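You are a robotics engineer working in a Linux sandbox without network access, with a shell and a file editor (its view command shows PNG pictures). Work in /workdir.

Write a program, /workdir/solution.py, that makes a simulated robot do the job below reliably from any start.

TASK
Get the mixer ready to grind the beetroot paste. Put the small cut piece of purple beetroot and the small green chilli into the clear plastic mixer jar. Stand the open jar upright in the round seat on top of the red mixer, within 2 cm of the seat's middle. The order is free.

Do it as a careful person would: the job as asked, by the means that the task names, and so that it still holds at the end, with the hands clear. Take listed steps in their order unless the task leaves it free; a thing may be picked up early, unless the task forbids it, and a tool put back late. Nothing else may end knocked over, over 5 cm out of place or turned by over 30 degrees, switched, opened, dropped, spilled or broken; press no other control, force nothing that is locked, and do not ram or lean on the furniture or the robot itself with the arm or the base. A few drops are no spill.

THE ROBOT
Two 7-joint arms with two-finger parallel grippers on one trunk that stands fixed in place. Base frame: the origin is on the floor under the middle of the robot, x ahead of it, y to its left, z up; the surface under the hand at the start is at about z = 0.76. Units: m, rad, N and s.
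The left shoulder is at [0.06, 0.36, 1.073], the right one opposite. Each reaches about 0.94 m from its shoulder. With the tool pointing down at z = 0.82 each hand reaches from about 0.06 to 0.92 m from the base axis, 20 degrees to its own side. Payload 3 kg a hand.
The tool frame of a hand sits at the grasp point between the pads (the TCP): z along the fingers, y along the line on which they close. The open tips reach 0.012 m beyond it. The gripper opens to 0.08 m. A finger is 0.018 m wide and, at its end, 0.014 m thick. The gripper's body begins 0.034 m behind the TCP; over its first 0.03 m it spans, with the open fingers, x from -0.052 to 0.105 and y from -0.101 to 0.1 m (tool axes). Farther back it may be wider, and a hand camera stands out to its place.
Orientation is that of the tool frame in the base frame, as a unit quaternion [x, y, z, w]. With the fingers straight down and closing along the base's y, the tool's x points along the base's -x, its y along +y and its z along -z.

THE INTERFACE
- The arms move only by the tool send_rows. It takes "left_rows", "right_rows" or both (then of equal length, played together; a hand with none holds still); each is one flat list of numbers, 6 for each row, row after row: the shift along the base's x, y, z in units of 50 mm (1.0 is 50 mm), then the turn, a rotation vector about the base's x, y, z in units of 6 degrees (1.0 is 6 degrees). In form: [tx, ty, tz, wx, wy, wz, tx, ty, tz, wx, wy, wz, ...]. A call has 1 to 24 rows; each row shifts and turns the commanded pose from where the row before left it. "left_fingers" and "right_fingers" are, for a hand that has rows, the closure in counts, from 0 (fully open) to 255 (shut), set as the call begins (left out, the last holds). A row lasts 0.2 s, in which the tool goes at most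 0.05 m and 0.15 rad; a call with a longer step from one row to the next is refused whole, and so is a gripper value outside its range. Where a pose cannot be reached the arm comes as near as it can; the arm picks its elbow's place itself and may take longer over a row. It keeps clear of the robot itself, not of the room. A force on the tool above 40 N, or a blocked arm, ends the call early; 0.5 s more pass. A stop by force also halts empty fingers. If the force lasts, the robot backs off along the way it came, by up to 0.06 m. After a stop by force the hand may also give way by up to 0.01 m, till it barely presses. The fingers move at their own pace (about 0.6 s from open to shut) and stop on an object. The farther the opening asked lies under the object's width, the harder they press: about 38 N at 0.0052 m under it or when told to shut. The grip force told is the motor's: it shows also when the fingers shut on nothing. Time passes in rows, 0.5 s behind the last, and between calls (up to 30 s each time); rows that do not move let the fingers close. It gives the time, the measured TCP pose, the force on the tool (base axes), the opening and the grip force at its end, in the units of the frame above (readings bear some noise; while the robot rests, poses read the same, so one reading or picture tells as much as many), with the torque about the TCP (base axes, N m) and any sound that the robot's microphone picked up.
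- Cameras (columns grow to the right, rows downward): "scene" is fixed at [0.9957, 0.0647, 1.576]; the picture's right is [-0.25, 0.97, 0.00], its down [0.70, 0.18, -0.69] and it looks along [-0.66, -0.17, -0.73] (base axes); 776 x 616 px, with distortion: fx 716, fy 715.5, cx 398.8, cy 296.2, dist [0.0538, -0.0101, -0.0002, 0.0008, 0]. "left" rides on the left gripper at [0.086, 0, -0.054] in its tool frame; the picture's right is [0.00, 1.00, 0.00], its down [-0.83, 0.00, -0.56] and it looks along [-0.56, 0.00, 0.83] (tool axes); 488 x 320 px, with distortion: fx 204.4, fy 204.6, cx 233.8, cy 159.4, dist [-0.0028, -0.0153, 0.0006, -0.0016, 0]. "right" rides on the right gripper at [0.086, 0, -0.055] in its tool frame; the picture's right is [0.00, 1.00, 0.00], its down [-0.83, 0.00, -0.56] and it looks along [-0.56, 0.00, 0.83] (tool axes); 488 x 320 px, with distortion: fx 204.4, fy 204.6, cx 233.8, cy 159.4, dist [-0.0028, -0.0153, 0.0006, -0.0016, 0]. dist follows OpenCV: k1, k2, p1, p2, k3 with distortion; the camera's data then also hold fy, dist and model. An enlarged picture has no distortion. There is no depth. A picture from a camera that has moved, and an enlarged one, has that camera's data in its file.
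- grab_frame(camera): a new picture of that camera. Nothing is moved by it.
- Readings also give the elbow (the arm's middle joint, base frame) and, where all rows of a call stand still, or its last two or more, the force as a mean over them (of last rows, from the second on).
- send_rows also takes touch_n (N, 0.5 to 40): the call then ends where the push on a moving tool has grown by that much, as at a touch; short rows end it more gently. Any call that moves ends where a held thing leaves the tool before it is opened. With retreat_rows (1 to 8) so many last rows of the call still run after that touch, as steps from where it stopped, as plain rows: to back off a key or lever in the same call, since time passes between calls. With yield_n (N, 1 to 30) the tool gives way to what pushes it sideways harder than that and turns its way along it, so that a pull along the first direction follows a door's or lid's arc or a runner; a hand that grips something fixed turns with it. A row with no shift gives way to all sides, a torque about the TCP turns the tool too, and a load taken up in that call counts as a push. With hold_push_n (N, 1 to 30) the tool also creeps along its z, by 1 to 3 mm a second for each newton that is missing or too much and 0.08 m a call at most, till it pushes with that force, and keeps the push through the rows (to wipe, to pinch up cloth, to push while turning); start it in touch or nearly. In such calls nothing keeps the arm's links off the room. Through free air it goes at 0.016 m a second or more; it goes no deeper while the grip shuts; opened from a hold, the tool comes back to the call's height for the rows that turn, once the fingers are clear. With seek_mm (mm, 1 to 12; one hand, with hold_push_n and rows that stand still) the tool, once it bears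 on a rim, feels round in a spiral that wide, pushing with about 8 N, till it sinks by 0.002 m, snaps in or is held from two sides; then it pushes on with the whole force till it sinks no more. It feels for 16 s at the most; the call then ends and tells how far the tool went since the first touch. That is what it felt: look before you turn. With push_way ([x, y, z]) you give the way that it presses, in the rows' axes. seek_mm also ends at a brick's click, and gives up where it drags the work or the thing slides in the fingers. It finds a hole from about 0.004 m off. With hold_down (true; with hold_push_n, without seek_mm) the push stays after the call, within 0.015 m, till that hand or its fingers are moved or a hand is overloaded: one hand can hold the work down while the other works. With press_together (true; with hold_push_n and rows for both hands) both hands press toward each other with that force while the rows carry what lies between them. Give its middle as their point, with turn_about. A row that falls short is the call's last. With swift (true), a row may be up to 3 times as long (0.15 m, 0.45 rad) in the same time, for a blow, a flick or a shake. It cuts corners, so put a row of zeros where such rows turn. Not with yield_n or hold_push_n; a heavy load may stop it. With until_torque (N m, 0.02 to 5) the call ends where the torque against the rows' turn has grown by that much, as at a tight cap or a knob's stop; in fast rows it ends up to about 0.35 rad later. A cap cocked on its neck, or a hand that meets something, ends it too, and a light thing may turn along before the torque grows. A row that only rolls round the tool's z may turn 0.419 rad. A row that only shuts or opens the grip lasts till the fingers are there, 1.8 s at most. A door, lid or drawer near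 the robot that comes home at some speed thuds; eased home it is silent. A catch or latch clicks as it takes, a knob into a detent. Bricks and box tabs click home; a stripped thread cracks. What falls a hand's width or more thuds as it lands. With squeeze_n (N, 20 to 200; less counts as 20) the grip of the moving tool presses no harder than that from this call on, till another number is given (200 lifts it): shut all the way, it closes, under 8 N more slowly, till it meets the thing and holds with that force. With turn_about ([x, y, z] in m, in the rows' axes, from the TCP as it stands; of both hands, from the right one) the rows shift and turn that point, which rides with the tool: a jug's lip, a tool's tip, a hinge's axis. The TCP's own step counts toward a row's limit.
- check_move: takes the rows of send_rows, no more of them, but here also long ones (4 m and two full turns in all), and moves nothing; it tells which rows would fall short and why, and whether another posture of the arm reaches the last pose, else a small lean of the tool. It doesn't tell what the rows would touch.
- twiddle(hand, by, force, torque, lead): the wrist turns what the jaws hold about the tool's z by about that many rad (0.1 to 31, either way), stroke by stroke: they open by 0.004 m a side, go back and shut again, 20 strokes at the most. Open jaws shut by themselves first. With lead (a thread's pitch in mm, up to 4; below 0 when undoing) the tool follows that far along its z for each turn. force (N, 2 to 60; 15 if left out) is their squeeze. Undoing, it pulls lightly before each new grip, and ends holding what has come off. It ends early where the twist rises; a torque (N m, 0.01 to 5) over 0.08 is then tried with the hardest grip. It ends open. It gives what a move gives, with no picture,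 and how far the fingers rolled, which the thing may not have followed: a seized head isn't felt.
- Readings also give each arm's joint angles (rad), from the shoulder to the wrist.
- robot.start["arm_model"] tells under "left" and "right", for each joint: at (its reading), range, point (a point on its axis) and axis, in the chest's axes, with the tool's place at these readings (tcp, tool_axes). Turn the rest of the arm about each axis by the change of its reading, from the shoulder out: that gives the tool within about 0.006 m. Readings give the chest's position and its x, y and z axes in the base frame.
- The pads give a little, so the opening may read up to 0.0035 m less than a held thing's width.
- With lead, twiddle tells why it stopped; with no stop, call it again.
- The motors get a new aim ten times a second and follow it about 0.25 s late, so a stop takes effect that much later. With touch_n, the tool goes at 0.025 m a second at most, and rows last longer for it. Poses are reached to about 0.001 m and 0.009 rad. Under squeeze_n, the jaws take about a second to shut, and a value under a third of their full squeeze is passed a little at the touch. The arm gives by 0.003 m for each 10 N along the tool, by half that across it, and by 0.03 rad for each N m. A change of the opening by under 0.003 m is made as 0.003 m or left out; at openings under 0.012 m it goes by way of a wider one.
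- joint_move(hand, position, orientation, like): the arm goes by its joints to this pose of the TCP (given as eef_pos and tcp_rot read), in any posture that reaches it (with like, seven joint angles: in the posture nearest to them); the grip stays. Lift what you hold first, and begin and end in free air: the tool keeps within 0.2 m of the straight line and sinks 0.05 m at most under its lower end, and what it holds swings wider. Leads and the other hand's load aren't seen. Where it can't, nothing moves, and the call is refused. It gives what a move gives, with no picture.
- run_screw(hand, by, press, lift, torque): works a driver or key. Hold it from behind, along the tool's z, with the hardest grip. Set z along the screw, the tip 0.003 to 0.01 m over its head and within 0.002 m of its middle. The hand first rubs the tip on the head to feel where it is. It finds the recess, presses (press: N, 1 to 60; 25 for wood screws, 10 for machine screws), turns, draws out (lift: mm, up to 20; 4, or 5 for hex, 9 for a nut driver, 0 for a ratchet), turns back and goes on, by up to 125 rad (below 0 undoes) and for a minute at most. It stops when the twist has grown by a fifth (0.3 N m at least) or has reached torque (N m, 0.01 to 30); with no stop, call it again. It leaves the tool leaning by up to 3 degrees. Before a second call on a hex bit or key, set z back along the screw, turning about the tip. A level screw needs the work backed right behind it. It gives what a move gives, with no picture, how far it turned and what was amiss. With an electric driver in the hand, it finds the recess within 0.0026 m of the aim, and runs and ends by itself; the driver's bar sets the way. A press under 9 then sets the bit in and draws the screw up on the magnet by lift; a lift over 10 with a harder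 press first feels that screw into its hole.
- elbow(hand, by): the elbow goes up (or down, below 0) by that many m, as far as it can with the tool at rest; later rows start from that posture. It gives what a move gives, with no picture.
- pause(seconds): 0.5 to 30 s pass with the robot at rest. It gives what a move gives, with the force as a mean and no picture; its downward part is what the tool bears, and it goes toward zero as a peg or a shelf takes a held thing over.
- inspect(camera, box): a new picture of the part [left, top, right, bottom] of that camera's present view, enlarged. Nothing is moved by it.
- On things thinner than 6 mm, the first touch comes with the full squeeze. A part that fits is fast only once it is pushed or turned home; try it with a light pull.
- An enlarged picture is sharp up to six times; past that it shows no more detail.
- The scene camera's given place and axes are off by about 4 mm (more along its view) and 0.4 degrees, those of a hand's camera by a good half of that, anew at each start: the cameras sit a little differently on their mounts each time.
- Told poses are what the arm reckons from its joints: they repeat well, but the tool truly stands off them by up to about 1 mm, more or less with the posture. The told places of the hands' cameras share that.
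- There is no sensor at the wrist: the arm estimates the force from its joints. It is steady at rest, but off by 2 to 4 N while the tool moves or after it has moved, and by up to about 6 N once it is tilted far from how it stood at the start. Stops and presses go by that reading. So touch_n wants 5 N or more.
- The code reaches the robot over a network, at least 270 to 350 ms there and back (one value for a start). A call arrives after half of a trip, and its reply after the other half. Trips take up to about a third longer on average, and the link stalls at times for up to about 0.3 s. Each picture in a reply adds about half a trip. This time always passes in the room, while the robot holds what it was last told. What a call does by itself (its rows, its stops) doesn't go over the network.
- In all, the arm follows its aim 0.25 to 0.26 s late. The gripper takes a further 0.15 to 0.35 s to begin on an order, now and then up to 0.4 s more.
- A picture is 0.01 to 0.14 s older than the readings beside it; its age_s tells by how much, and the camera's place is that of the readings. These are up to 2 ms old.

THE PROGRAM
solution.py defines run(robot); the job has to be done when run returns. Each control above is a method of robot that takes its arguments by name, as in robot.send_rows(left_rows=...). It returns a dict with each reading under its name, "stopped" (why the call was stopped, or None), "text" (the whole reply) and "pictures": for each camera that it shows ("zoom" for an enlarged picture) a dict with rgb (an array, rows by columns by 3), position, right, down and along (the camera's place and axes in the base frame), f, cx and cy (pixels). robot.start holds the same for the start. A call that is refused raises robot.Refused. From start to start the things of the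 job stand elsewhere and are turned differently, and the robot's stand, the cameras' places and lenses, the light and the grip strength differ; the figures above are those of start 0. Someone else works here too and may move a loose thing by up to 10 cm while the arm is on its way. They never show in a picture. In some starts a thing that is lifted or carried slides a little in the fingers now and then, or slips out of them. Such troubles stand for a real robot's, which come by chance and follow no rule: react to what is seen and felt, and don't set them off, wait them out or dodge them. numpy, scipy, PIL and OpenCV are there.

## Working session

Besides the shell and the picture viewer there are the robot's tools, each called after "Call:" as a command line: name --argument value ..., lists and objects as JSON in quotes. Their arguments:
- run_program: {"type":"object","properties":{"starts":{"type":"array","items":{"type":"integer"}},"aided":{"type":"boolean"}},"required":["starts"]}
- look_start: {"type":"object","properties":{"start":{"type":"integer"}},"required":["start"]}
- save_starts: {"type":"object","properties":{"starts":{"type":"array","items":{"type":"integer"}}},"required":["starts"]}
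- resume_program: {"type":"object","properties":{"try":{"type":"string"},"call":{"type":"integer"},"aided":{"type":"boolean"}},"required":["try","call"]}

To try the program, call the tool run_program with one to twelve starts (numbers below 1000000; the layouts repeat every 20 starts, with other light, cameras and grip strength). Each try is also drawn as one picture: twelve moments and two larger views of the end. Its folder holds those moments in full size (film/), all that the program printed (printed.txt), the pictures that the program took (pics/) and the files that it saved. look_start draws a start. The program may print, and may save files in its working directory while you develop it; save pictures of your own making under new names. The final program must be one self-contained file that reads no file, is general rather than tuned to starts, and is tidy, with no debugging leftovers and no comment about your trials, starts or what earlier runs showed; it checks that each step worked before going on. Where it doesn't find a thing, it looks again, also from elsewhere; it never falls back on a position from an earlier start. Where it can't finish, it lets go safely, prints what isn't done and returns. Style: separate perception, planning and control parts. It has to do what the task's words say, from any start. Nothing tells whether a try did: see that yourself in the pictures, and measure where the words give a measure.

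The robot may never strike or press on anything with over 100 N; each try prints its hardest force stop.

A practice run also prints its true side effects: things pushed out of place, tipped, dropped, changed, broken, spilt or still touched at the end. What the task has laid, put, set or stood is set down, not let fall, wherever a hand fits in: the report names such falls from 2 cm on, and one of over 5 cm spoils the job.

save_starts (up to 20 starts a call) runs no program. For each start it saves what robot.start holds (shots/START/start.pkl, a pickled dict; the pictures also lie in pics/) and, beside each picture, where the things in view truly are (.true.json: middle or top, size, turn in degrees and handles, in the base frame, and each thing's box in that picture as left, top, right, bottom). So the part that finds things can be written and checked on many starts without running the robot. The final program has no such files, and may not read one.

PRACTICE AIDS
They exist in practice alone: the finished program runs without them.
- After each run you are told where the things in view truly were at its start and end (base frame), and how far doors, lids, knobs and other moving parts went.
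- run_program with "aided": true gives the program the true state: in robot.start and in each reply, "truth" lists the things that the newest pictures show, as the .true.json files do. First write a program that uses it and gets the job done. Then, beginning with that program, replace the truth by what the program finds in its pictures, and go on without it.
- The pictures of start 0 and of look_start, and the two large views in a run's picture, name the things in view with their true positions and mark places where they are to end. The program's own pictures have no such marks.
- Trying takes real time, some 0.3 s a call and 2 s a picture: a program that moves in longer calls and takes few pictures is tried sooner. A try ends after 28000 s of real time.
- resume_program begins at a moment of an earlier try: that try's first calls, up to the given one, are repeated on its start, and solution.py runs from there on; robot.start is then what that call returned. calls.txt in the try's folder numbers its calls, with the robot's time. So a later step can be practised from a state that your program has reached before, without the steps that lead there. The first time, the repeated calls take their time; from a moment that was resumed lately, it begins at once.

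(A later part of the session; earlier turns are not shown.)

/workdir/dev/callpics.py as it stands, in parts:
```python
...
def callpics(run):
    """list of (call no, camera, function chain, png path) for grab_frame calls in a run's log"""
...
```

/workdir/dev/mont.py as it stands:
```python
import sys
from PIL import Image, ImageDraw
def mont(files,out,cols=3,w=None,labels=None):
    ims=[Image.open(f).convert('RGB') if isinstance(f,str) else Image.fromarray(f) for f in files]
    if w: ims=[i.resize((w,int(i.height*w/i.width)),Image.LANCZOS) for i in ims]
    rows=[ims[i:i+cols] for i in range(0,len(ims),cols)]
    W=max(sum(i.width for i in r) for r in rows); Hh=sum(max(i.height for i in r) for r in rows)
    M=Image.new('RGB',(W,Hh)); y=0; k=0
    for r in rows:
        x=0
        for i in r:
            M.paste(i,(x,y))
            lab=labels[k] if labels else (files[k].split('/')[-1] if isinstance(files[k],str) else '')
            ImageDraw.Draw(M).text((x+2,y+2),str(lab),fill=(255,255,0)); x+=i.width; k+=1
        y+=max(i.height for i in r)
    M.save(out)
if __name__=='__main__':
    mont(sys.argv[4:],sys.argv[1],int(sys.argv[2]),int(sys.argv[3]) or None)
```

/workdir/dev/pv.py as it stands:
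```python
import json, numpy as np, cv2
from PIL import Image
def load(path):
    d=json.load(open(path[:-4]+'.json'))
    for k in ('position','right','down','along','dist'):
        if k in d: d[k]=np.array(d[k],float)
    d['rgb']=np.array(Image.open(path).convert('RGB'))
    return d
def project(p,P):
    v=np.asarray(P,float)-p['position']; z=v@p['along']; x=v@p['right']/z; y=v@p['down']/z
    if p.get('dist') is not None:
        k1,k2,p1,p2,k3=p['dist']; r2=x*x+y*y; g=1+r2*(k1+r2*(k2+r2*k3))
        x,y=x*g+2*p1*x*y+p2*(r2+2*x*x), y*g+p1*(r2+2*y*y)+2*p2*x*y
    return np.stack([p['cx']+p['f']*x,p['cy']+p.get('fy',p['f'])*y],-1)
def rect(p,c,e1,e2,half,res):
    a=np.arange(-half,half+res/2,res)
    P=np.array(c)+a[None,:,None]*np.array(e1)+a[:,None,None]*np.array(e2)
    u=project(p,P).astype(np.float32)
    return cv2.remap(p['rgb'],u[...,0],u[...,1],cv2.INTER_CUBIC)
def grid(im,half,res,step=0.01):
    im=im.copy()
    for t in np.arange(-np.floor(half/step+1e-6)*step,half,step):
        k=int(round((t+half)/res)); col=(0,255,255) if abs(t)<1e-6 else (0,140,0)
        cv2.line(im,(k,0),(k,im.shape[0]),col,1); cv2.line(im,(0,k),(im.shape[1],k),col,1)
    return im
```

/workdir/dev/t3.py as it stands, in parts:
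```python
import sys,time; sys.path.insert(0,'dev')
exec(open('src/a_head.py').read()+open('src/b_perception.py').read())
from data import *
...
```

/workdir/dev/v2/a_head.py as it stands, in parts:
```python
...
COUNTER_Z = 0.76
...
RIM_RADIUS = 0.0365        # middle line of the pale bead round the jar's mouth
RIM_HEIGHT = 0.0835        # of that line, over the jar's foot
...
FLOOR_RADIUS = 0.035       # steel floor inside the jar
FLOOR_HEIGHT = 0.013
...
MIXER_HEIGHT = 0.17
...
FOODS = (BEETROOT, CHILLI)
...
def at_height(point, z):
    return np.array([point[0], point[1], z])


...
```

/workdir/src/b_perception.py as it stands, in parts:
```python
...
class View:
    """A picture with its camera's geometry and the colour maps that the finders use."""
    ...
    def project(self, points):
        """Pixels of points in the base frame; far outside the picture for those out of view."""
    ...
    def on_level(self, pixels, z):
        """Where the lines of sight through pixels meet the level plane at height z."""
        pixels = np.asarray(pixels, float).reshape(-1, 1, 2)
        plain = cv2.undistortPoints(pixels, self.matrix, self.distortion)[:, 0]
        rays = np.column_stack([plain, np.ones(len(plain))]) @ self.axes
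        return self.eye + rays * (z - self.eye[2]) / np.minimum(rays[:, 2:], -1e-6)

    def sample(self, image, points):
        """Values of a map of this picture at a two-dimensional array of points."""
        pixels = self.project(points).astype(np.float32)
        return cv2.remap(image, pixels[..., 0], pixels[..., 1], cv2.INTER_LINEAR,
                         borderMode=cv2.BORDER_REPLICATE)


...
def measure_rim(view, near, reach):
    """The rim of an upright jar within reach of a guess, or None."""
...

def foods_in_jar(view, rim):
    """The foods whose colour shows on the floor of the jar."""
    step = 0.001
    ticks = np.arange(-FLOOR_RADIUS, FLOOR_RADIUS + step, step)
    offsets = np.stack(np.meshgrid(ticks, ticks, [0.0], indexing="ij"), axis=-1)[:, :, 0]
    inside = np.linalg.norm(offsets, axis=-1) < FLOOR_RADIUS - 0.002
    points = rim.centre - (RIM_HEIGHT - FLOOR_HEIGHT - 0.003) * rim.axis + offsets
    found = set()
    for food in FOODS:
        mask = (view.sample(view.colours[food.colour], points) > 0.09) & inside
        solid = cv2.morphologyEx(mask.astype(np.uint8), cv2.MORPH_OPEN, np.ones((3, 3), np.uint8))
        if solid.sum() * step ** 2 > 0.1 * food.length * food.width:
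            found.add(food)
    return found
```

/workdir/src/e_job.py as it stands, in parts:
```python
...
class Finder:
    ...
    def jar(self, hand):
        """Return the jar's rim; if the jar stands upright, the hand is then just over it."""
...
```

```bash
cd /workdir && cat src/e_job.py
```

```text
# ======================================================================================
# The job
# ======================================================================================

JAR = "mixer jar"
MIXER = "mixer"
RIM_ON_COUNTER = COUNTER_Z + RIM_HEIGHT
LOOK_OVER_RIM = 0.085
CLOSE_VIEW_Z = 1.0
FOOD_VIEWS = ((0.035, 0.0), (0.0, 90.0), (-0.02, 45.0), (0.0, -45.0), (0.035, 0.0))   # (TCP ahead of it, yaw)
WIDE, NARROW = 0.12, 0.04  # how far from a guess a thing is looked for
SEARCH_PLACES = ((0.45, 0.0), (0.45, -0.25), (0.45, 0.22), (0.68, -0.2), (0.68, 0.05))
TRIES = 5


def name_of(thing):
    return thing.name if thing in FOODS else thing


class Finder:
    """Keeps where things were last seen in this run, and finds them again with the cameras."""

    def __init__(self, robot):
        self.robot = robot
        self.places = {}
        self.jar_home = None           # where the jar's rim was when it first stood on the counter
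        views = [View(robot.start["pictures"][camera]) for camera in ("scene", "left", "right")]
        for thing in (JAR, MIXER, *FOODS):
            places = self._spot(thing, views)
            if places:
                self.places[thing] = places[0]

    def _spot(self, thing, views):
        if thing in FOODS:
            return spot_food(views, thing)
        if thing == MIXER:
            return [place for view in views for place in spot_seats(view)]
        places = [place for view in views for place in spot_rims(view, RIM_ON_COUNTER)]
        if MIXER in self.places:
            top = self.places[MIXER]
            level = top[2] - SEAT_DEPTH + RIM_HEIGHT
            places += [place for view in views for place in spot_rims(view, level, area_round(top, NARROW))]
        return places

    def _guesses(self, hand, thing):
        """Places to look at closely, each with how far from it the thing may be."""
        if thing in self.places:
            yield self.places[thing], WIDE
        for pose in [None, *survey_poses(hand.side), (parking_place(hand.side), 0.0)]:
            view = hand.look() if pose is None else hand.look_from(*pose)
            scene = View(self.robot.grab_frame(camera="scene")["pictures"]["scene"])
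            for place in self._spot(thing, [scene, view]):
                yield place, NARROW
        if thing == JAR:
            for place in SEARCH_PLACES:
                yield at_height(place, RIM_ON_COUNTER), WIDE

    def _search(self, hand, thing, examine):
        """Examine one guess after another till the thing is there."""
        rejected = []
        for place, reach in self._guesses(hand, thing):
            if strain(hand.side, [place]) > 1.0 or any(flat_distance(place, other) < 0.02 for other in rejected):
                continue
            with suppress(OutOfReach):
                found = examine(place, reach)
                if found is not None:
                    self.places[thing] = found.centre
                    return found
            if reach == NARROW:
                rejected.append(place)
        raise NotFound(thing, name_of(thing))

    def obstacles(self, without=None):
        known = []
        if MIXER in self.places:
            known.append(Obstacle(self.places[MIXER], MIXER_RADIUS, self.places[MIXER][2]))
        if JAR in self.places and without != JAR:
            known.append(Obstacle(self.places[JAR], JAR_RADIUS, self.places[JAR][2] + 0.002))
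        return known

    def jar(self, hand):
        """Return the jar's rim; if the jar stands upright, the hand is then just over it."""
        def examine(place, reach):
            spots = [at_height(place, RIM_ON_COUNTER)]
            if MIXER in self.places and flat_distance(place, self.places[MIXER]) < reach + NARROW:
                spots.insert(0, self.places[MIXER] + (RIM_HEIGHT - SEAT_DEPTH) * UP)
            for look in (self._upright_jar, self._fallen_jar) if reach == WIDE else (self._upright_jar,):
                for spot in spots:
                    rim = look(hand, spot, reach)
                    if rim is not None:
                        return rim
            return None

        rim = self._search(hand, JAR, examine)
        if self.jar_home is None:
            self.jar_home = at_height(rim.centre, RIM_ON_COUNTER)
        return rim

    def over_jar(self, place):
        """Where the hand looks at the jar from: just over it, but clear of the mixer."""
        heights = [obstacle.top + 2 * TIP_REACH for obstacle in self.obstacles(without=JAR)
                   if flat_distance(place, obstacle.centre) < obstacle.radius + BODY_HALF_LENGTH]
        return at_height(place, max([place[2] + LOOK_OVER_RIM, *heights]))

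    def _upright_jar(self, hand, place, reach):
        level = place[2]
        if flat_distance(place, hand.position) > 0.03 or hand.position[2] > level + 1.5 * LOOK_OVER_RIM:
            rim = measure_rim(hand.look_from(at_height(place, max(TRAVEL_Z, level + LOOK_OVER_RIM)), 0.0), place, reach)
            if rim is None:
                return None
            place = at_height(rim.centre, level)
        for _ in range(3):
            hand.travel(self.over_jar(place), 0.0)
            rim = measure_rim(hand.look(), place, reach)
            if rim is None or flat_distance(rim.centre, place) < 0.01:
                break
            place = at_height(rim.centre, level)
        if rim is not None and hand.camera_offset is None:
            rim = self._calibrate(hand, rim)
        return rim

    def _fallen_jar(self, hand, place, reach):
        """Look at a place from all sides, since glare may hide the rim, then at each find from two sides."""
        side, ground = hand.side, place[2] - RIM_HEIGHT
        views = [hand.look_from(*viewpoint(side, place, -heading * SIDES[side], 0.06, ground + 0.28))
                 for heading in (-40.0, 30.0, 100.0, 170.0)]
        for guess in spot_fallen_rims(views, area_round(place, reach + NARROW), ground):
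            lies = tilt_of(guess.axis) > LYING_TILT
            heading, back = (heading_of(guess.axis), 0.12) if lies else (0.0, 0.0)
            views = [hand.look_from(*viewpoint(side, guess.centre, heading + flip, back, ground + 0.24))
                     for flip in (0.0, 180.0)]
            rim = measure_fallen_rim(views, guess, self.places.get(MIXER))
            if rim is not None:
                return rim
        return None

    @staticmethod
    def _calibrate(hand, rim):
        """Learn where the hand's camera sits by seeing the jar's rim from two sides."""
        for _ in range(3):
            over, first = hand.position, hand.rotation.as_matrix()
            hand.move(over, -90.0 * SIDES[hand.side])
            second, turned = hand.rotation.as_matrix(), measure_rim(hand.look(), rim.centre, NARROW)
            hand.move(over, 0.0)
            again = measure_rim(hand.look(), rim.centre, WIDE)
            if again is None:
                return None
            if turned is not None and flat_distance(again.centre, rim.centre) < 0.001:
                offset = np.linalg.solve((second - first)[:2, :2], (rim.centre - turned.centre)[:2])
                too_high = (rim.centre[2] + turned.centre[2]) / 2 - RIM_ON_COUNTER
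                if np.linalg.norm(offset) < 0.012:
                    hand.camera_offset = np.array([*offset, too_high if abs(too_high) < 0.009 else 0.0])
                    again.centre += hand.rotation.apply(hand.camera_offset)
                    return again
            hand.move(again.centre + LOOK_OVER_RIM * UP)
            rim = measure_rim(hand.look(), again.centre, NARROW) or again
        return rim

    def collar(self, hand):
        """Bring a hand over the mixer and return the top of its collar."""
        def examine(place, reach):
            for _ in range(3):
                hand.travel(at_height(place, TRAVEL_Z), 0.0)
                collar = measure_collar(hand.look(), place, reach)
                if collar is None or flat_distance(collar.centre, place) < 0.02:
                    break
                place = collar.centre
            return collar

        return self._search(hand, MIXER, examine)

    def food(self, hand, food):
        """Look at a food from one side after another till two views agree; return its outline."""
        def examine(place, reach):
            earlier = None
            for count, (ahead, yaw) in enumerate(FOOD_VIEWS):
                if earlier is None and count == 2:
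                    break
                over = at_height(place + (ahead, 0.0, 0.0), CLOSE_VIEW_Z)
                hand.travel(within_reach(hand.side, over), yaw * SIDES[hand.side])
                view = hand.look()
                patch = measure_food(view, food, place, reach)
                if patch is not None:
                    both = earlier and join_sightings(food, earlier, (view, patch))
                    if both:
                        return both
                    place, earlier = patch.centre, (view, patch)
            return None

        return self._search(hand, food, examine)


class Job:
    def __init__(self, robot):
        self.robot = robot
        self.hands = {side: Hand(robot, side) for side in SIDES}
        self.finder = Finder(robot)
        self.order = [*FOODS, JAR]
        self.in_jar = set()
        self.seated = False

    def pending(self):
        """The things that are not yet where they belong, in the order in which they are handled."""
        return [thing for thing in self.order if not (self.seated if thing == JAR else thing in self.in_jar)]

    def do(self):
        """Fill the jar and mount it, always doing the first thing that is still to be done."""
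        tries = Counter()
        while things := [thing for thing in self.pending() if tries[thing] < TRIES]:
            thing = things[0]
            tries[thing] += 1
            try:
                if thing == JAR:
                    self.mount()
                else:
                    self.load(thing)
            except (Trouble, self.robot.Refused) as trouble:
                print(f"{name_of(thing)}: {trouble}")
                self.free_hands()
                if isinstance(trouble, Slipped):
                    level = RIM_ON_COUNTER if thing == JAR else COUNTER_Z + thing.height / 2
                    self.finder.places[thing] = at_height(trouble.position, level)
                elif isinstance(trouble, NoRoom):      # there may be room once the jar has gone
                    self.order.remove(thing)
                    self.order.append(thing)
                elif isinstance(trouble, NotFound):    # a whole search is not repeated often
                    tries.update(2 * (self.order if trouble.thing == JAR else [thing]))

    def free_hands(self, park=False):
        """Set down whatever is held and lift the hands clear."""
        for hand in self.hands.values():
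            try:
                if hand.held_opening is not None:
                    hand.put_back()
                hand.rise()
                if park:
                    hand.park()
            except (Trouble, self.robot.Refused) as trouble:
                print(f"while clearing the {hand.side} hand: {trouble}")

    def _hand_for(self, things, default):
        """The hand that best reaches some things."""
        places = [self.finder.places[thing] for thing in things if thing in self.finder.places]
        return self._use(side_for(places) if len(places) == len(things) else default)

    def _use(self, side):
        """One hand, with the other one out of its way."""
        for other in self.hands.values():
            if other.side != side:
                other.park()
        return self.hands[side]

    def _upright_rim(self, hand):
        """Bring a hand over the jar and return its rim; a jar that leans or lies is stood up first."""
        for _ in range(3):
            rim = self.finder.jar(hand)
            if tilt_of(rim.axis) < 3.0 or self._stands_in_seat(rim):
                hand.travel(self.finder.over_jar(rim.centre), 0.0)
                return rim
            print(f"mixer jar: it is {tilt_of(rim.axis):.0f} degrees off upright; standing it up")
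            self._stand_jar_up(hand if strain(hand.side, [rim.centre]) < 0.85 else self._hand_for([JAR], hand.side), rim)
            self._use(hand.side)
        raise Trouble("the jar does not stay upright")

    def _look_into_jar(self, hand, expected):
        """Find the jar and note what lies in it, from more sides if an expected food is hidden."""
        rim = self._upright_rim(hand)
        seen = foods_in_jar(hand.look(), rim)
        for yaw in (-60.0, -120.0):
            if not expected <= seen:
                hand.move(rim.centre + 1.3 * LOOK_OVER_RIM * UP, yaw * SIDES[hand.side])
                seen |= foods_in_jar(hand.look(), rim)
        self.in_jar = seen
        self.seated = self.seated and self._stands_in_seat(rim)
        return rim

    # ---- food into the jar -----------------------------------------------------------

    def load(self, food):
        hand = self._hand_for([food, JAR], default="left")
        self._look_into_jar(hand, self.in_jar)
        if food in self.in_jar:
            return
        self._pick_food(hand, food)
        self._put_into_jar(hand)
        self._look_into_jar(hand, self.in_jar | {food})
        if food not in self.in_jar:
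            raise Trouble("it does not show in the jar")
        print(f"the {food.name} is in the jar")

    def _pick_food(self, hand, food):
        blocked = []
        for _ in range(5):
            patch = self.finder.food(hand, food)
            grasp = at_height(patch.centre, patch.centre[2] - food.height / 2 + TIP_REACH)
            yaws = food_yaws(hand.side, food, grasp, patch.heading, self.finder.obstacles(), blocked)
            yaw = next((yaw for yaw in yaws
                        if hand.can_follow([Pose(at_height(grasp, 0.95), yaw, UP), Pose(grasp, yaw, UP)])), None)
            if yaw is None:
                raise NoRoom("there is no room to grip it")
            outcome = self._close_on_food(hand, food, patch, yaw)
            if outcome == "gripped":
                return
            print(f"{food.name}: {outcome}; looking again")
            if outcome != "it has moved":
                blocked.append(yaw)
        raise Trouble("it could not be gripped")

    @staticmethod
    def _close_on_food(hand, food, patch, yaw):
        """Go down round a food, checking on the way that it is still there, and grip it."""
        centre = patch.centre
        skew = np.radians(yaw - patch.heading)
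        span = food.width * abs(np.cos(skew)) + min(food.length * abs(np.sin(skew)), food.length)
        hand.set_opening(span + 0.013)
        hand.move(at_height(centre, 0.95), yaw)
        for gap in (0.06, 0.006):
            if not hand.lower(centre + (food.height / 2 + TIP_REACH + gap) * UP):
                return "something is in the way"
            if not food_is_at(hand.look(), food, centre, patch.heading):
                return "it has moved"
        lowest = at_height(centre, COUNTER_Z + TIP_REACH - 0.004)
        hand.lower(lowest, step=TOUCH_STEP, force=5.0)
        if hand.position[2] - TIP_REACH > COUNTER_Z + 0.0055:
            hand.move(hand.position + 0.002 * UP)
            hand.set_opening(span + 0.005)
            hand.lower(lowest, step=TOUCH_STEP, force=5.0)
        surface = hand.position[2] - TIP_REACH
        if surface > centre[2] + 0.004:
            return "the fingers do not get down beside it"
        gap = min(food.tip_gap, max(centre[2] - surface - 0.003, 0.0))
        if gap > 0.001:
            hand.move(at_height(centre, hand.position[2] + gap))
        if not hand.grip(20.0, 0.4 * food.width, food.length + 0.004):
            hand.set_opening(span + 0.005)
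            return "the grip missed"
        return "gripped"

    def _put_into_jar(self, hand):
        """Carry the held food to the jar and let it go as deep inside as the fingers fit."""
        place = self.finder.places[JAR]
        yaw = clear_yaws(place - 0.02 * UP, self.finder.obstacles(without=JAR))[0]
        height = carry_height(hand.position, place, self.finder.obstacles())
        hand.travel(at_height(place, height), yaw, height=height)
        rim = self._hover_over_jar(hand, yaw, gap=0.032)
        opening = hand.opening + 0.005
        mouth = rim.centre + (JAR_HEIGHT - RIM_HEIGHT) * rim.axis
        if not hand.lower(mouth - release_depth(opening) * rim.axis, step=0.004, force=5.0):
            hand.move(hand.position + 0.004 * UP)
            if hand.position[2] > mouth[2] - 0.002:
                raise Trouble("the fingers do not get into the jar")
        if not hand.set_opening(opening):
            hand.set_opening(opening - 0.008)
            hand.back_off(0.006)
            hand.set_opening(opening)
        hand.back_off(mouth[2] + 0.002 - hand.position[2])
        hand.set_opening(opening + 0.01)
        hand.move(self.finder.over_jar(rim.centre))

    def _hover_over_jar(self, hand, yaw, gap):
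        """Centre the hand just over the jar's mouth, following the jar if it is moved."""
        place = self.finder.places[JAR]
        for _ in range(6):
            rim = measure_rim(hand.look(), place, WIDE)
            if rim is None:
                hand.move(at_height(hand.position, place[2] + 0.16))
                rim = measure_rim(hand.look(), place, WIDE) or self.finder.jar(hand)
                if tilt_of(rim.axis) > 7.0:
                    raise Trouble("the jar no longer stands upright")
            place = self.finder.places[JAR] = rim.centre
            error = place + gap * UP - hand.position
            if np.hypot(error[0], error[1]) < 0.001 and abs(error[2]) < 0.003:
                return rim
            if np.hypot(error[0], error[1]) > 0.015 or abs(hand.yaw - yaw) > 5.0:
                yaw = clear_yaws(place - 0.02 * UP, self.finder.obstacles(without=JAR))[0]
                over = self.finder.over_jar(place)
                hand.travel(over, yaw, height=over[2])
            hand.move(place + gap * UP, yaw, step=0.02)
        if np.linalg.norm(error) > 0.003:
            raise Trouble("the hand does not come to rest over the jar")
        return rim

    # ---- a fallen jar back on its foot -----------------------------------------------

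    def _stand_jar_up(self, hand, rim):
        """Grip a jar that leans or lies and stand it on the counter where there was room for it before."""
        obstacles, home = self.finder.obstacles(without=JAR), self.finder.jar_home
        height = max(TRAVEL_Z, rim.centre[2] + 0.1)
        hand.set_opening(FULL_OPENING)
        hand.rise(height)
        ways = (way_down(grip, height, grip.axis) for grip in righting_grips(hand.side, rim, obstacles))
        if not any(hand.can_follow(way) and self._close_on_fallen_jar(hand, way) for way in ways):
            raise Trouble("it lies where it cannot be gripped")
        grip, height = hand.pose, carry_height(hand.position, home, obstacles) + 0.05
        hand.move(hand.position + 0.03 * UP + 0.02 * rim.axis, axis=hand.axis)
        hand.rise(height)
        ways = (way_down(release, height, UP) for release in righting_releases(hand.side, home, rim, grip))
        if not any(hand.can_follow(way) and self._lower_onto_foot(hand, way) for way in ways):
            raise Trouble("it cannot be turned upright")
        hand.set_opening(FULL_OPENING)
        self.finder.places[JAR] = home
        hand.back_off(0.05)
        hand.rise()

    @staticmethod
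    def _close_on_fallen_jar(hand, way):
        over, leaning_over, near, grip = way
        hand.move(over.position, over.yaw)
        hand.move(leaning_over.position, axis=leaning_over.axis)
        if hand.lower(near.position):
            hand.lower(grip.position, step=0.003)
            if np.linalg.norm(grip.position - hand.position) < 0.005:
                if hand.grip(40.0, 2 * JAR_RADIUS - 0.005, 2 * JAR_RADIUS + 0.003):
                    return True
                hand.set_opening(FULL_OPENING)
            hand.back_off(0.05)
        hand.rise(over.position[2])
        return False

    @staticmethod
    def _lower_onto_foot(hand, way):
        over, leaning_over, _, release = way
        hand.move(over.position, over.yaw)
        hand.move(leaning_over.position, axis=leaning_over.axis)
        hand.lower(release.position - 0.015 * UP, step=0.004)
        if hand.position[2] < release.position[2] + 0.008:
            return True
        hand.move(leaning_over.position, axis=leaning_over.axis)
        hand.rise(over.position[2])
        return False

    # ---- jar onto the mixer ----------------------------------------------------------

    def mount(self):
        hand = self._hand_for([JAR, MIXER], default="right")
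        hand.set_opening(FULL_OPENING)
        loaded = self.in_jar
        rim = self._look_into_jar(hand, loaded)
        if not loaded <= self.in_jar:
            return
        if rim.centre[2] > COUNTER_Z + MIXER_HEIGHT:
            print("mixer jar: it is on the mixer but was not set down well; taking it off")
            self._stand_jar_up(hand, rim)
        collar = self.finder.collar(hand)
        floor = self._pick_jar(hand)
        self._set_into_seat(hand, collar, floor)
        self.seated = self._stands_in_seat(self._look_into_jar(hand, self.in_jar))
        if not self.seated:
            raise Trouble("it does not stand right in the seat")
        print("the jar stands in the mixer's seat")

    def _stands_in_seat(self, rim):
        if MIXER not in self.finder.places:
            return False
        seat = self.finder.places[MIXER] - SEAT_DEPTH * UP
        foot = rim.centre - RIM_HEIGHT * rim.axis
        print("seat check", np.round(foot - seat, 4))
        return flat_distance(foot, seat) < 0.012 and abs(foot[2] - seat[2]) < 0.008 and tilt_of(rim.axis) < 7.0

    def _pick_jar(self, hand):
        """Grip the jar across its mouth; returns where its floor is in the tool's frame."""
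        for _ in range(3):
            rim = self._upright_rim(hand)
            yaw = clear_yaws(rim.centre - 0.02 * UP, self.finder.obstacles(without=JAR))[0]
            rim = self._hover_over_jar(hand, yaw, gap=TIP_REACH + 0.009)
            if hand.lower(rim.centre - 0.023 * rim.axis, step=0.004, force=5.0):
                if hand.grip(40.0, 2 * JAR_RADIUS - 0.005, 2 * JAR_RADIUS + 0.003):
                    floor = rim.centre - (RIM_HEIGHT - FLOOR_HEIGHT) * rim.axis
                    return hand.rotation.inv().apply(floor - hand.position) * (1.0, 0.0, 1.0)
                hand.set_opening(FULL_OPENING)
            print("mixer jar: the grip missed; looking again")
            hand.back_off(0.05)
        raise Trouble("it could not be gripped")

    def _set_into_seat(self, hand, collar, floor):
        """Carry the held jar over the seat, line it up by sight and lower it till it stands."""
        height = collar.centre[2] + floor[2] + FLOOR_HEIGHT + 0.035
        hand.travel(at_height(collar.centre, height), hand.yaw, height=height)
        for _ in range(3):
            foot, collar, floor = self._line_up_over_seat(hand, collar, floor)
            seat_z = collar.centre[2] - SEAT_DEPTH
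            reach = hand.position[2] - foot[2]
            hand.lower(hand.position + at_height(collar.centre, seat_z - 0.008) - foot, step=0.002, force=6.0)
            print("touch", round(hand.position[2] - reach - seat_z, 4))
            if hand.position[2] - reach < seat_z + 0.009:
                break
            print("mixer jar: it does not sink into the seat; lining it up again")
            hand.move(at_height(hand.position, height), axis=hand.axis, step=0.01)
        else:
            raise Trouble("it does not go into the seat")
        hand.set_opening(FULL_OPENING)
        self.finder.places[JAR] = at_height(collar.centre, seat_z + RIM_HEIGHT)
        hand.back_off(0.05)

    def _line_up_over_seat(self, hand, collar, floor):
        """Hold the jar upright with its foot just over the seat's middle."""
        for _ in range(6):
            view = hand.look()
            seen = measure_held_floor(view, hand.position + hand.rotation.apply(floor), hand.rotation)
            if seen is not None:
                floor = hand.rotation.inv().apply(seen.centre - hand.position)
            tracked = track_collar(view, collar)
            print("lineup", seen and (np.round(floor, 4), round(seen.support, 2)), tracked and (np.round(tracked.centre - collar.centre, 4), round(tracked.support, 2)))
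            if tracked is None:
                hand.travel(at_height(collar.centre + (0.0, 0.12, 0.0), hand.position[2] + 0.02))
                tracked = measure_collar(hand.look(), collar.centre, WIDE)
                if tracked is None:
                    raise Trouble("the mixer's seat is out of sight")
            collar = tracked
            self.finder.places[MIXER] = collar.centre
            downward = unit(floor) if tilt_of(unit(floor)) > 5.0 else UP
            foot_in_tool = floor + FLOOR_HEIGHT * downward
            foot = hand.position + hand.rotation.apply(foot_in_tool)
            error = collar.centre + 0.022 * UP - foot
            if np.hypot(error[0], error[1]) < 0.0012 and abs(error[2]) < 0.016:
                if tilt_of(-hand.rotation.apply(downward)) < 2.0:
                    break
            axis = leaning(-tool_rotation(hand.yaw).apply(downward)).inv().apply(UP)
            target = collar.centre + 0.022 * UP - tool_rotation(hand.yaw, axis).apply(foot_in_tool)
            hand.move(target, axis=axis, step=0.02)
        return hand.position + hand.rotation.apply(foot_in_tool), collar, floor


def run(robot):
    job = Job(robot)
    try:
        job.do()
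    finally:
        job.free_hands(park=True)
    for thing in job.pending():
        print(f"Not done: the {name_of(thing)} is not in the {'seat' if thing == JAR else 'jar'}")
    if not job.pending():
        print("Done: the jar stands in the mixer's seat with the beetroot and the chilli in it")
```

```bash
cd /workdir && cat dev/t14.py; cat dev/callpics.py; cat dev/tail.py; cat dev/build.sh; ls runs | tail -40; ls runs/008_start20 runs/008_start20/pics | head -60
```

```text
import sys; sys.path[:0]=['.','dev']
import numpy as np, cv2, solution as S
from pv import load, rect
from callpics import callpics
from mont import mont
cp=[c for c in callpics('runs/016_start7') if '_look_into_jar/look' in c[2]]
ims=[];lab=[]
for c in cp:
    p=load(c[3]); v=S.View(p); z=0.9935 if v.eye[2]>1.1 else S.RIM_ON_COUNTER
    r=S.measure_rim(v,S.at_height(v.eye+0.15*v.axes[2],z),0.06)
    f=r and [x.colour for x in S.foods_in_jar(v,r)]
    print(c[0],r and np.round(r.centre,3),f,end=' | ')
    if r and (f or z>0.9):
        fl=r.centre-(S.RIM_HEIGHT-S.FLOOR_HEIGHT-0.003)*S.UP
        im=rect(p,fl,(0,1,0),(1,0,0),0.06,0.0004); cv2.circle(im,(150,150),int(0.033/0.0004),(0,255,255),1); ims.append(im); lab.append(f'{c[0]} {f}')
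mont(ims[:8],'out/fp.png',4,None,labels=lab)
import re,glob,os
def callpics(run):
    """list of (call no, camera, function chain, png path) for grab_frame calls in a run's log"""
    pics=sorted(p for p in glob.glob(run+'/pics/*.png') if not os.path.basename(p).startswith('000'))
    out=[]
    for l in open(run+'/log.txt'):
        m=re.match(r'  #(\d+) (grab_frame|inspect) (\w+) (\S+)',l)
        if m: out.append((int(m[1]),m[3],m[4]))
    return [(*o,p) for o,p in zip(out,pics)]


# ---- dev logging ----
import sys as _sys, traceback as _tb
_run = run
class _Spy:
    def __init__(s, r): s._r = r; s.start = r.start; s.Refused = r.Refused; s.n = 0
    def __getattr__(s, name):
        f = getattr(s._r, name)
        def g(**k):
            rep = f(**k); s.n += 1
            fr = [x.name for x in _tb.extract_stack()[:-1] if x.name not in ('g','_send','<lambda>','<module>','run','do','_attempt','<genexpr>','_dbg_look')][-3:]
            if name == 'send_rows':
                h = 'left' if 'left_rows' in k else 'right'
                extra = [l for l in rep['text'].split('\n') if not l.startswith(('left','right','time','chest','stopped'))]
                print(f"  #{s.n} t{rep['time']:.0f} {h[0]} {rep[h+'_eef_pos']} o{rep[h+'_opening']} F{rep[h+'_contact_force']} {'/'.join(fr)} {str(rep['stopped'] or '')[:90]} {extra or ''}")
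            else:
                print(f"  #{s.n} {name} {k.get('camera','')} {'/'.join(fr)} {rep['text'][:200] if name=='check_move' else ''}")
            return rep
        return g
_look = Hand.look
def _dbg_look(self):
    if self.camera_offset is not None and not getattr(self, '_told', False):
        self._told = True; print('DBG offset', self.side, np.round(self.camera_offset, 4).tolist())
    return _look(self)
Hand.look = _dbg_look
_join = join_sightings
def join_sightings(food, *s):
    r = _join(food, *s); print('DBG join', food.name, r and (np.round(r.centre, 4).tolist(), round(r.heading)), [round(likeness(p, food), 2) for _, p in s]); return r
def run(robot):
    out = _sys.stdout; _sys.stdout = open('log.txt', 'w', buffering=1)
    try: _run(_Spy(robot))
    except Exception: _tb.print_exc(file=_sys.stdout); raise
    finally:
        _sys.stdout.close(); _sys.stdout = out
        print(''.join(l for l in open('log.txt') if not l.startswith(('  #','lineup','seat check','touch','the ','DBG','RES')))[-600:])
#!/bin/bash
cd /workdir; cat src/[a-e]_*.py > solution.py; [ "$1" = final ] || cat dev/tail.py >> solution.py; python3 -m py_compile solution.py && wc -l solution.py
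007_start15
007_start16
007_start17
007_start18
007_start19
008_start20
008_start21
008_start22
008_start23
008_start24
008_start25
008_start26
008_start27
008_start28
008_start29
008_start30
008_start31
009_start1
009_start10
009_start7
010_start0
010_start2
010_start5
011_start2
012_start2
012_start5
012_start8
013_start0
013_start3
013_start4
014_start0
014_start3
014_start4
015_start1
015_start10
015_start6
015_start9
016_start1
016_start2
016_start7
runs/008_start20:
calls.txt
film
film.png
log.txt
pics
printed.txt
solution.py

runs/008_start20/pics:
000_left.json
000_left.png
000_right.json
000_right.png
000_scene.json
000_scene.png
004_left.json
004_left.png
006_left.json
006_left.png
009_left.json
009_left.png
012_left.json
012_left.png
013_left.json
013_left.png
018_left.json
018_left.png
021_left.json
021_left.png
027_left.json
027_left.png
029_left.json
029_left.png
038_left.json
038_left.png
041_left.json
041_left.png
050_left.json
050_left.png
051_left.json
051_left.png
053_left.json
053_left.png
054_left.json
054_left.png
059_left.json
059_left.png
062_left.json
062_left.png
068_left.json
068_left.png
070_left.json
070_left.png
078_left.json
078_left.png
080_left.json
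080_left.png
089_left.json
089_left.png
```

```bash
cd /workdir && cat > dev/t15.py <<'EOF'
import sys; sys.path[:0]=['.','dev']
import numpy as np, cv2, glob, pickle, solution as S
from pv import load, rect
from callpics import callpics
from multiprocessing import Pool
def one(run):
    out=[]
    try: cp=[c for c in callpics(run) if '_look_into_jar/look' in c[2] or '_look_into_jar/_dbg' in c[2]]
    except FileNotFoundError: return out
    for c in cp:
        p=load(c[3]); v=S.View(p); z=0.9935 if v.eye[2]>1.1 else S.RIM_ON_COUNTER
        r=S.measure_rim(v,S.at_height(v.eye+0.15*v.axes[2],z),0.06)
        if not r: continue
        step=0.001
        ticks=np.arange(-0.035,0.036,step)
        off=np.stack(np.meshgrid(ticks,ticks,[0.0],indexing='ij'),axis=-1)[:,:,0]
        pts=r.centre-(S.RIM_HEIGHT-S.FLOOR_HEIGHT-0.003)*r.axis+off
        fl=r.centre-(S.RIM_HEIGHT-S.FLOOR_HEIGHT-0.003)*S.UP
        out.append(dict(run=run,call=c[0],high=z>0.9,maps={k:v.sample(m,pts) for k,m in v.colours.items()},found=[x.colour for x in S.foods_in_jar(v,r)],im=rect(p,fl,(0,1,0),(1,0,0),0.045,0.0006),png=c[3],rim=r.centre))
    return out
runs=sorted(glob.glob('runs/00[6-9]_*')+glob.glob('runs/01[0-6]_*'))
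with Pool(8) as P: res=[x for o in P.map(one,runs) for x in o]
pickle.dump(res,open('out/jarlooks.pkl','wb')); print(len(res))
EOF
nproc; time python3 dev/t15.py
```

```text
2
314
real	0m15.717s
user	0m26.410s
sys	0m1.584s
```

```bash
cd /workdir && cat > dev/t16.py <<'EOF'
import sys; sys.path[:0]=['.','dev']
import numpy as np, cv2, pickle
from mont import mont
res=pickle.load(open('out/jarlooks.pkl','rb'))
t=np.arange(-0.035,0.036,0.001); inside=np.hypot(*np.meshgrid(t,t))<0.033
def level(m,k):
    # strongest value that a solid k x k square reaches inside the floor
    return float(cv2.erode(np.where(inside,m,0).astype(np.float32),np.ones((k,k),np.uint8)).max())
for r in res:
    r['p3'],r['p5'],r['p7']=[level(r['maps']['purple'],k) for k in (3,5,7)]
    r['g3'],r['g4']=[level(r['maps']['green'],k) for k in (3,4)]
for high in (False,True):
    rs=[r for r in res if r['high']==high]
    print('high',high,len(rs))
    print(' p7 found',np.round(sorted(r['p7'] for r in rs if 'purple' in r['found'])[:25],2))
    print(' p7 not',np.round(sorted(r['p7'] for r in rs if 'purple' not in r['found'])[-10:],2))
    print(' g3 found',np.round(sorted(r['g3'] for r in rs if 'green' in r['found'])[:25],2))
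    print(' g3 not',np.round(sorted(r['g3'] for r in rs if 'green' not in r['found'])[-10:],2))
rs=sorted([r for r in res if 'purple' in r['found']],key=lambda r:r['p7'])[:12]
rs+=sorted([r for r in res if 'green' in r['found']],key=lambda r:r['g3'])[:12]
mont([r['im'] for r in rs],'out/fp.png',6,None,labels=[f"{r['run'][5:]} {r['p7']:.2f} {r['g3']:.2f}" for r in rs])
EOF
python3 dev/t16.py
```

```text
high False 264
 p7 found [0.   0.   0.   0.01 0.01 0.01 0.05 0.06 0.06 0.06 0.06 0.07 0.07 0.07
 0.07 0.07 0.07 0.07 0.07 0.08 0.08 0.08 0.08 0.08 0.08]
 p7 not [0.01 0.01 0.01 0.01 0.01 0.01 0.01 0.01 0.02 0.02]
 g3 found [0.14 0.15 0.19 0.25 0.26 0.26 0.26 0.26 0.27 0.27 0.28 0.29 0.29 0.29
 0.29 0.29 0.3  0.3  0.3  0.3  0.3  0.31 0.31 0.32 0.32]
 g3 not [0.01 0.01 0.02 0.02 0.02 0.02 0.02 0.02 0.02 0.17]
high True 50
 p7 found [0.06 0.09 0.11 0.11 0.17 0.18 0.21 0.24 0.24 0.24 0.24 0.24 0.25 0.25
 0.25 0.26 0.26 0.26 0.26 0.26 0.26 0.26 0.26 0.26 0.26]
 p7 not [0. 0.]
 g3 found [0.18 0.22 0.28 0.29 0.29 0.3  0.32 0.33 0.33 0.34 0.35 0.35 0.36 0.36
 0.36 0.36 0.37 0.37 0.37 0.37 0.39 0.41 0.44 0.44 0.45]
 g3 not [0.   0.   0.   0.   0.01 0.01 0.01 0.05 0.09 0.1 ]
```

View /workdir/out/fp.png

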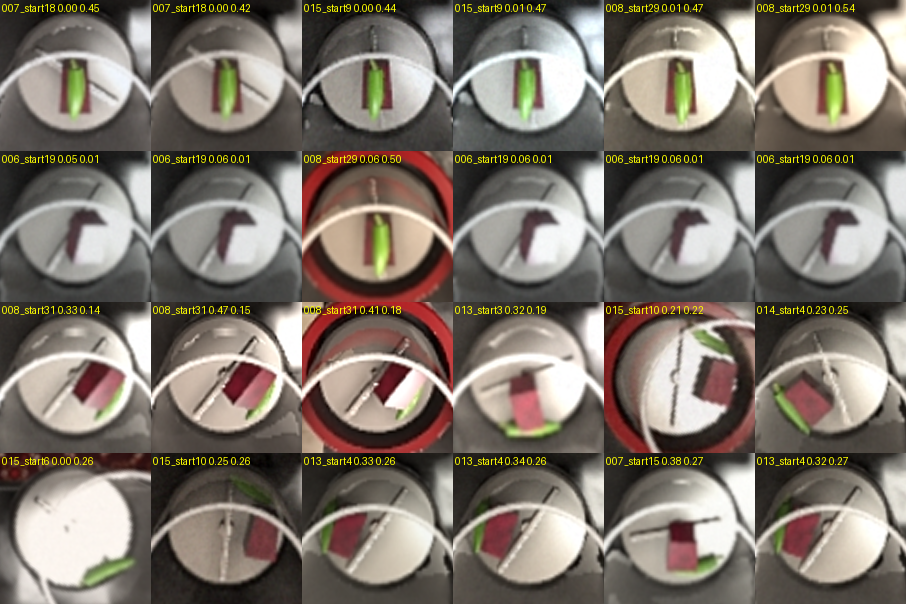

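```bash
cd /workdir && cat > dev/t16.py <<'EOF'
import sys; sys.path[:0]=['.','dev']
import numpy as np, cv2, pickle, solution as S
from mont import mont
from pv import load
res=pickle.load(open('out/jarlooks.pkl','rb'))
t=np.arange(-0.035,0.036,0.001); X,Y=np.meshgrid(t,t,indexing='ij'); inside=np.hypot(X,Y)<0.033
def level(m,mask,area=0.1*0.026*0.017):
    lo,hi=0,1
    for _ in range(9):
        th=(lo+hi)/2
        s=cv2.morphologyEx(((m>th)&mask).astype(np.uint8),cv2.MORPH_OPEN,np.ones((3,3),np.uint8)).sum()*1e-6
        lo,hi=(th,hi) if s>area else (lo,th)
    return lo
for r in res:
    eye=np.array(load(r['png'])['position']); c=r['rim']; d=S.RIM_HEIGHT-S.FLOOR_HEIGHT-0.003
    pts=c+np.stack([X,Y,-d+0*X],-1); cross=pts+(eye-pts)*d/(eye[2]-pts[...,2:])
    direct=np.linalg.norm(cross-c,axis=-1)<S.RIM_RADIUS
    r['d']=level(r['maps']['purple'],inside&direct); r['w']=level(r['maps']['purple'],inside&~direct); r['a']=level(r['maps']['purple'],inside)
for r in res:
    if r['high']: print(r['run'][5:],r['call'],r['found'],'%.2f %.2f %.2f'%(r['d'],r['w'],r['a']),end=' | ')
print()
print([(r['run'][5:],r['call'],round(r['d'],2),round(r['w'],2)) for r in res if not r['high'] and 'purple' in r['found'] and r['d']<0.12])
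print(max(r['a'] for r in res if not r['high'] and 'purple' not in r['found']))
rs=sorted([r for r in res if r['high']],key=lambda r:r['d'])[:12]
mont([r['im'] for r in rs],'out/fp.png',6,None,labels=[f"{r['run'][5:]} {r['d']:.2f} {r['w']:.2f}" for r in rs])
EOF
python3 dev/t16.py
```

```text
006_start11 166 ['purple'] 0.27 0.16 0.27 | 006_start11 169 ['purple'] 0.27 0.16 0.27 | 006_start11 197 ['green', 'purple'] 0.37 0.16 0.37 | 006_start17 227 ['purple'] 0.25 0.14 0.25 | 006_start17 230 ['purple'] 0.26 0.14 0.26 | 006_start17 253 ['purple'] 0.26 0.15 0.26 | 007_start12 119 ['green', 'purple'] 0.29 0.16 0.29 | 007_start13 110 ['green', 'purple'] 0.27 0.14 0.27 | 007_start14 109 ['green', 'purple'] 0.44 0.18 0.44 | 007_start15 134 ['green', 'purple'] 0.62 0.16 0.62 | 007_start16 107 ['green', 'purple'] 0.62 0.17 0.62 | 007_start17 111 ['green', 'purple'] 0.44 0.20 0.44 | 007_start18 117 ['green', 'purple'] 0.08 0.17 0.17 | 007_start19 111 ['green', 'purple'] 0.27 0.18 0.27 | 008_start20 109 ['green', 'purple'] 0.30 0.18 0.30 | 008_start21 107 ['green', 'purple'] 0.61 0.17 0.61 | 008_start22 110 ['green', 'purple'] 0.29 0.18 0.29 | 008_start23 110 ['green', 'purple'] 0.34 0.15 0.34 | 008_start24 112 ['green', 'purple'] 0.63 0.24 0.63 | 008_start25 121 ['green', 'purple'] 0.62 0.17 0.62 | 008_start26 148 ['green', 'purple'] 0.20 0.20 0.21 | 008_start27 110 ['green', 'purple'] 0.49 0.22 0.49 | 008_start28 120 ['green', 'purple'] 0.26 0.17 0.26 | 008_start29 112 ['green', 'purple'] 0.15 0.11 0.15 | 008_start30 109 ['green', 'purple'] 0.28 0.17 0.28 | 008_start31 113 ['green', 'purple'] 0.50 0.16 0.50 | 013_start0 95 [] 0.00 0.00 0.00 | 013_start0 594 [] 0.00 0.00 0.00 | 014_start0 461 ['green', 'purple'] 0.27 0.16 0.27 | 014_start3 374 ['green', 'purple'] 0.33 0.16 0.33 |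 014_start4 356 ['green', 'purple'] 0.27 0.18 0.27 | 015_start1 207 ['green', 'purple'] 0.30 0.18 0.30 | 015_start10 182 ['purple'] 0.30 0.16 0.30 | 015_start10 184 ['green', 'purple'] 0.22 0.05 0.22 | 015_start6 532 ['green', 'purple'] 0.27 0.18 0.27 | 016_start1 272 ['purple'] 0.21 0.20 0.22 | 016_start1 317 ['purple'] 0.29 0.20 0.29 | 016_start1 321 ['purple'] 0.29 0.19 0.29 | 016_start1 367 ['purple'] 0.29 0.19 0.29 | 016_start1 411 ['purple'] 0.28 0.19 0.28 | 016_start1 528 ['purple'] 0.34 0.17 0.34 | 016_start1 532 ['purple'] 0.34 0.17 0.34 | 016_start2 228 ['purple'] 0.29 0.16 0.29 | 016_start2 273 ['purple'] 0.28 0.17 0.28 | 016_start2 277 ['purple'] 0.28 0.18 0.28 | 016_start2 306 ['purple'] 0.28 0.17 0.28 | 016_start2 341 ['purple'] 0.29 0.19 0.29 | 016_start2 370 ['green', 'purple'] 0.28 0.20 0.28 | 016_start7 620 ['purple'] 0.01 0.15 0.15 | 016_start7 666 ['purple'] 0.00 0.17 0.17 | 
[('006_start19', 236, 0.12, 0), ('007_start18', 82, 0.09, 0), ('007_start18', 93, 0.1, 0), ('008_start29', 86, 0.12, 0), ('015_start9', 76, 0.09, 0)]
0.0546875
```

View /workdir/out/fp.png

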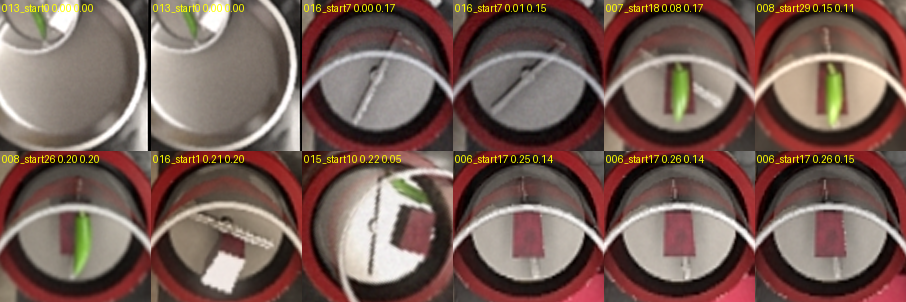

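```bash
cd /workdir && cat dev/sub.py && python3 - <<'EOF'
import sys; sys.path[:0]=['dev']
p='src/b_perception.py'; s=open(p).read()
i=s.index('def foods_in_jar')
s=s[:i]+'''def foods_in_jar(view, rim):
    """The foods whose colour shows on the floor of the jar.

    On the mixer the jar's wall mirrors the red collar, so there only what shows through the mouth counts.
    """
    step = 0.001
    ticks = np.arange(-FLOOR_RADIUS, FLOOR_RADIUS + step, step)
    offsets = np.stack(np.meshgrid(ticks, ticks, [0.0], indexing="ij"), axis=-1)[:, :, 0]
    inside = np.linalg.norm(offsets, axis=-1) < FLOOR_RADIUS - 0.002
    points = rim.centre - (RIM_HEIGHT - FLOOR_HEIGHT - 0.003) * rim.axis + offsets
    if rim.centre[2] > COUNTER_Z + MIXER_HEIGHT:
        entries = view.on_level(view.project(points), rim.centre[2]).reshape(points.shape)
        inside &= np.linalg.norm(entries - rim.centre, axis=-1) < RIM_RADIUS
    found = set()
    for food in FOODS:
        mask = (view.sample(view.colours[food.colour], points) > 0.08) & inside
        solid = cv2.morphologyEx(mask.astype(np.uint8), cv2.MORPH_OPEN, np.ones((3, 3), np.uint8))
        if solid.sum() * step ** 2 > 2e-5:
            found.add(food)
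    return found


'''
open(p,'w').write(s)
EOF
cp out/jarlooks.pkl out/jarlooks_old.pkl; dev/build.sh final && python3 dev/t15.py && python3 - <<'EOF'
import pickle, numpy as np, cv2
a=pickle.load(open('/workdir/out/jarlooks_old.pkl','rb')); b=pickle.load(open('/workdir/out/jarlooks.pkl','rb'))
for x,y in zip(a,b):
    if sorted(x['found'])!=sorted(y['found']): print(x['run'],x['call'],x['found'],y['found'])
t=np.arange(-0.035,0.036,0.001); X,Y=np.meshgrid(t,t,indexing='ij'); inside=np.hypot(X,Y)<0.033
def level(m,mask,area=2e-5):
    lo,hi=0,1
    for _ in range(9):
        th=(lo+hi)/2
        s=cv2.morphologyEx(((m>th)&mask).astype(np.uint8),cv2.MORPH_OPEN,np.ones((3,3),np.uint8)).sum()*1e-6
        lo,hi=(th,hi) if s>area else (lo,th)
    return round(lo,2)
for k in ('purple','green'):
    print(k,'neg',sorted([(level(r['maps'][k],inside),r['run'][5:],r['call']) for r in b if k not in r['found'] and (k=='green' or not r['high'])])[-6:])
    print(k,'pos',sorted([(level(r['maps'][k],inside),r['run'][5:],r['call']) for r in b if k in r['found'] and (k=='green' or not r['high'])])[:6])
EOF
```

```text
def sub(p,*pairs):
    s=open(p).read()
    for a,b in pairs:
        assert s.count(a)==1,(p,a,s.count(a))
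        s=s.replace(a,b)
    open(p,'w').write(s)
def between(p,a,b,new):
    s=open(p).read(); i=s.index(a); j=s.index(b,i) if b else len(s)
    open(p,'w').write(s[:i]+new+s[j:])
1456 solution.py
314
runs/014_start3 241 ['purple'] ['purple', 'green']
runs/016_start7 620 ['purple'] []
runs/016_start7 666 ['purple'] []
purple neg [(0.03, '014_start3', 239), (0.03, '015_start6', 459), (0.04, '016_start2', 151), (0.05, '016_start2', 183), (0.06, '016_start2', 141), (0.06, '016_start2', 199)]
purple pos [(0.1, '007_start18', 82), (0.12, '007_start18', 93), (0.13, '006_start19', 153), (0.13, '006_start19', 196), (0.13, '006_start19', 236), (0.13, '006_start19', 484)]
green neg [(0.01, '016_start7', 507), (0.01, '016_start7', 593), (0.02, '015_start10', 182), (0.02, '015_start6', 222), (0.05, '013_start0', 95), (0.05, '013_start0', 594)]
green pos [(0.11, '014_start3', 241), (0.13, '008_start31', 74), (0.13, '013_start3', 143), (0.15, '008_start31', 85), (0.16, '008_start31', 113), (0.18, '014_start4', 229)]
```

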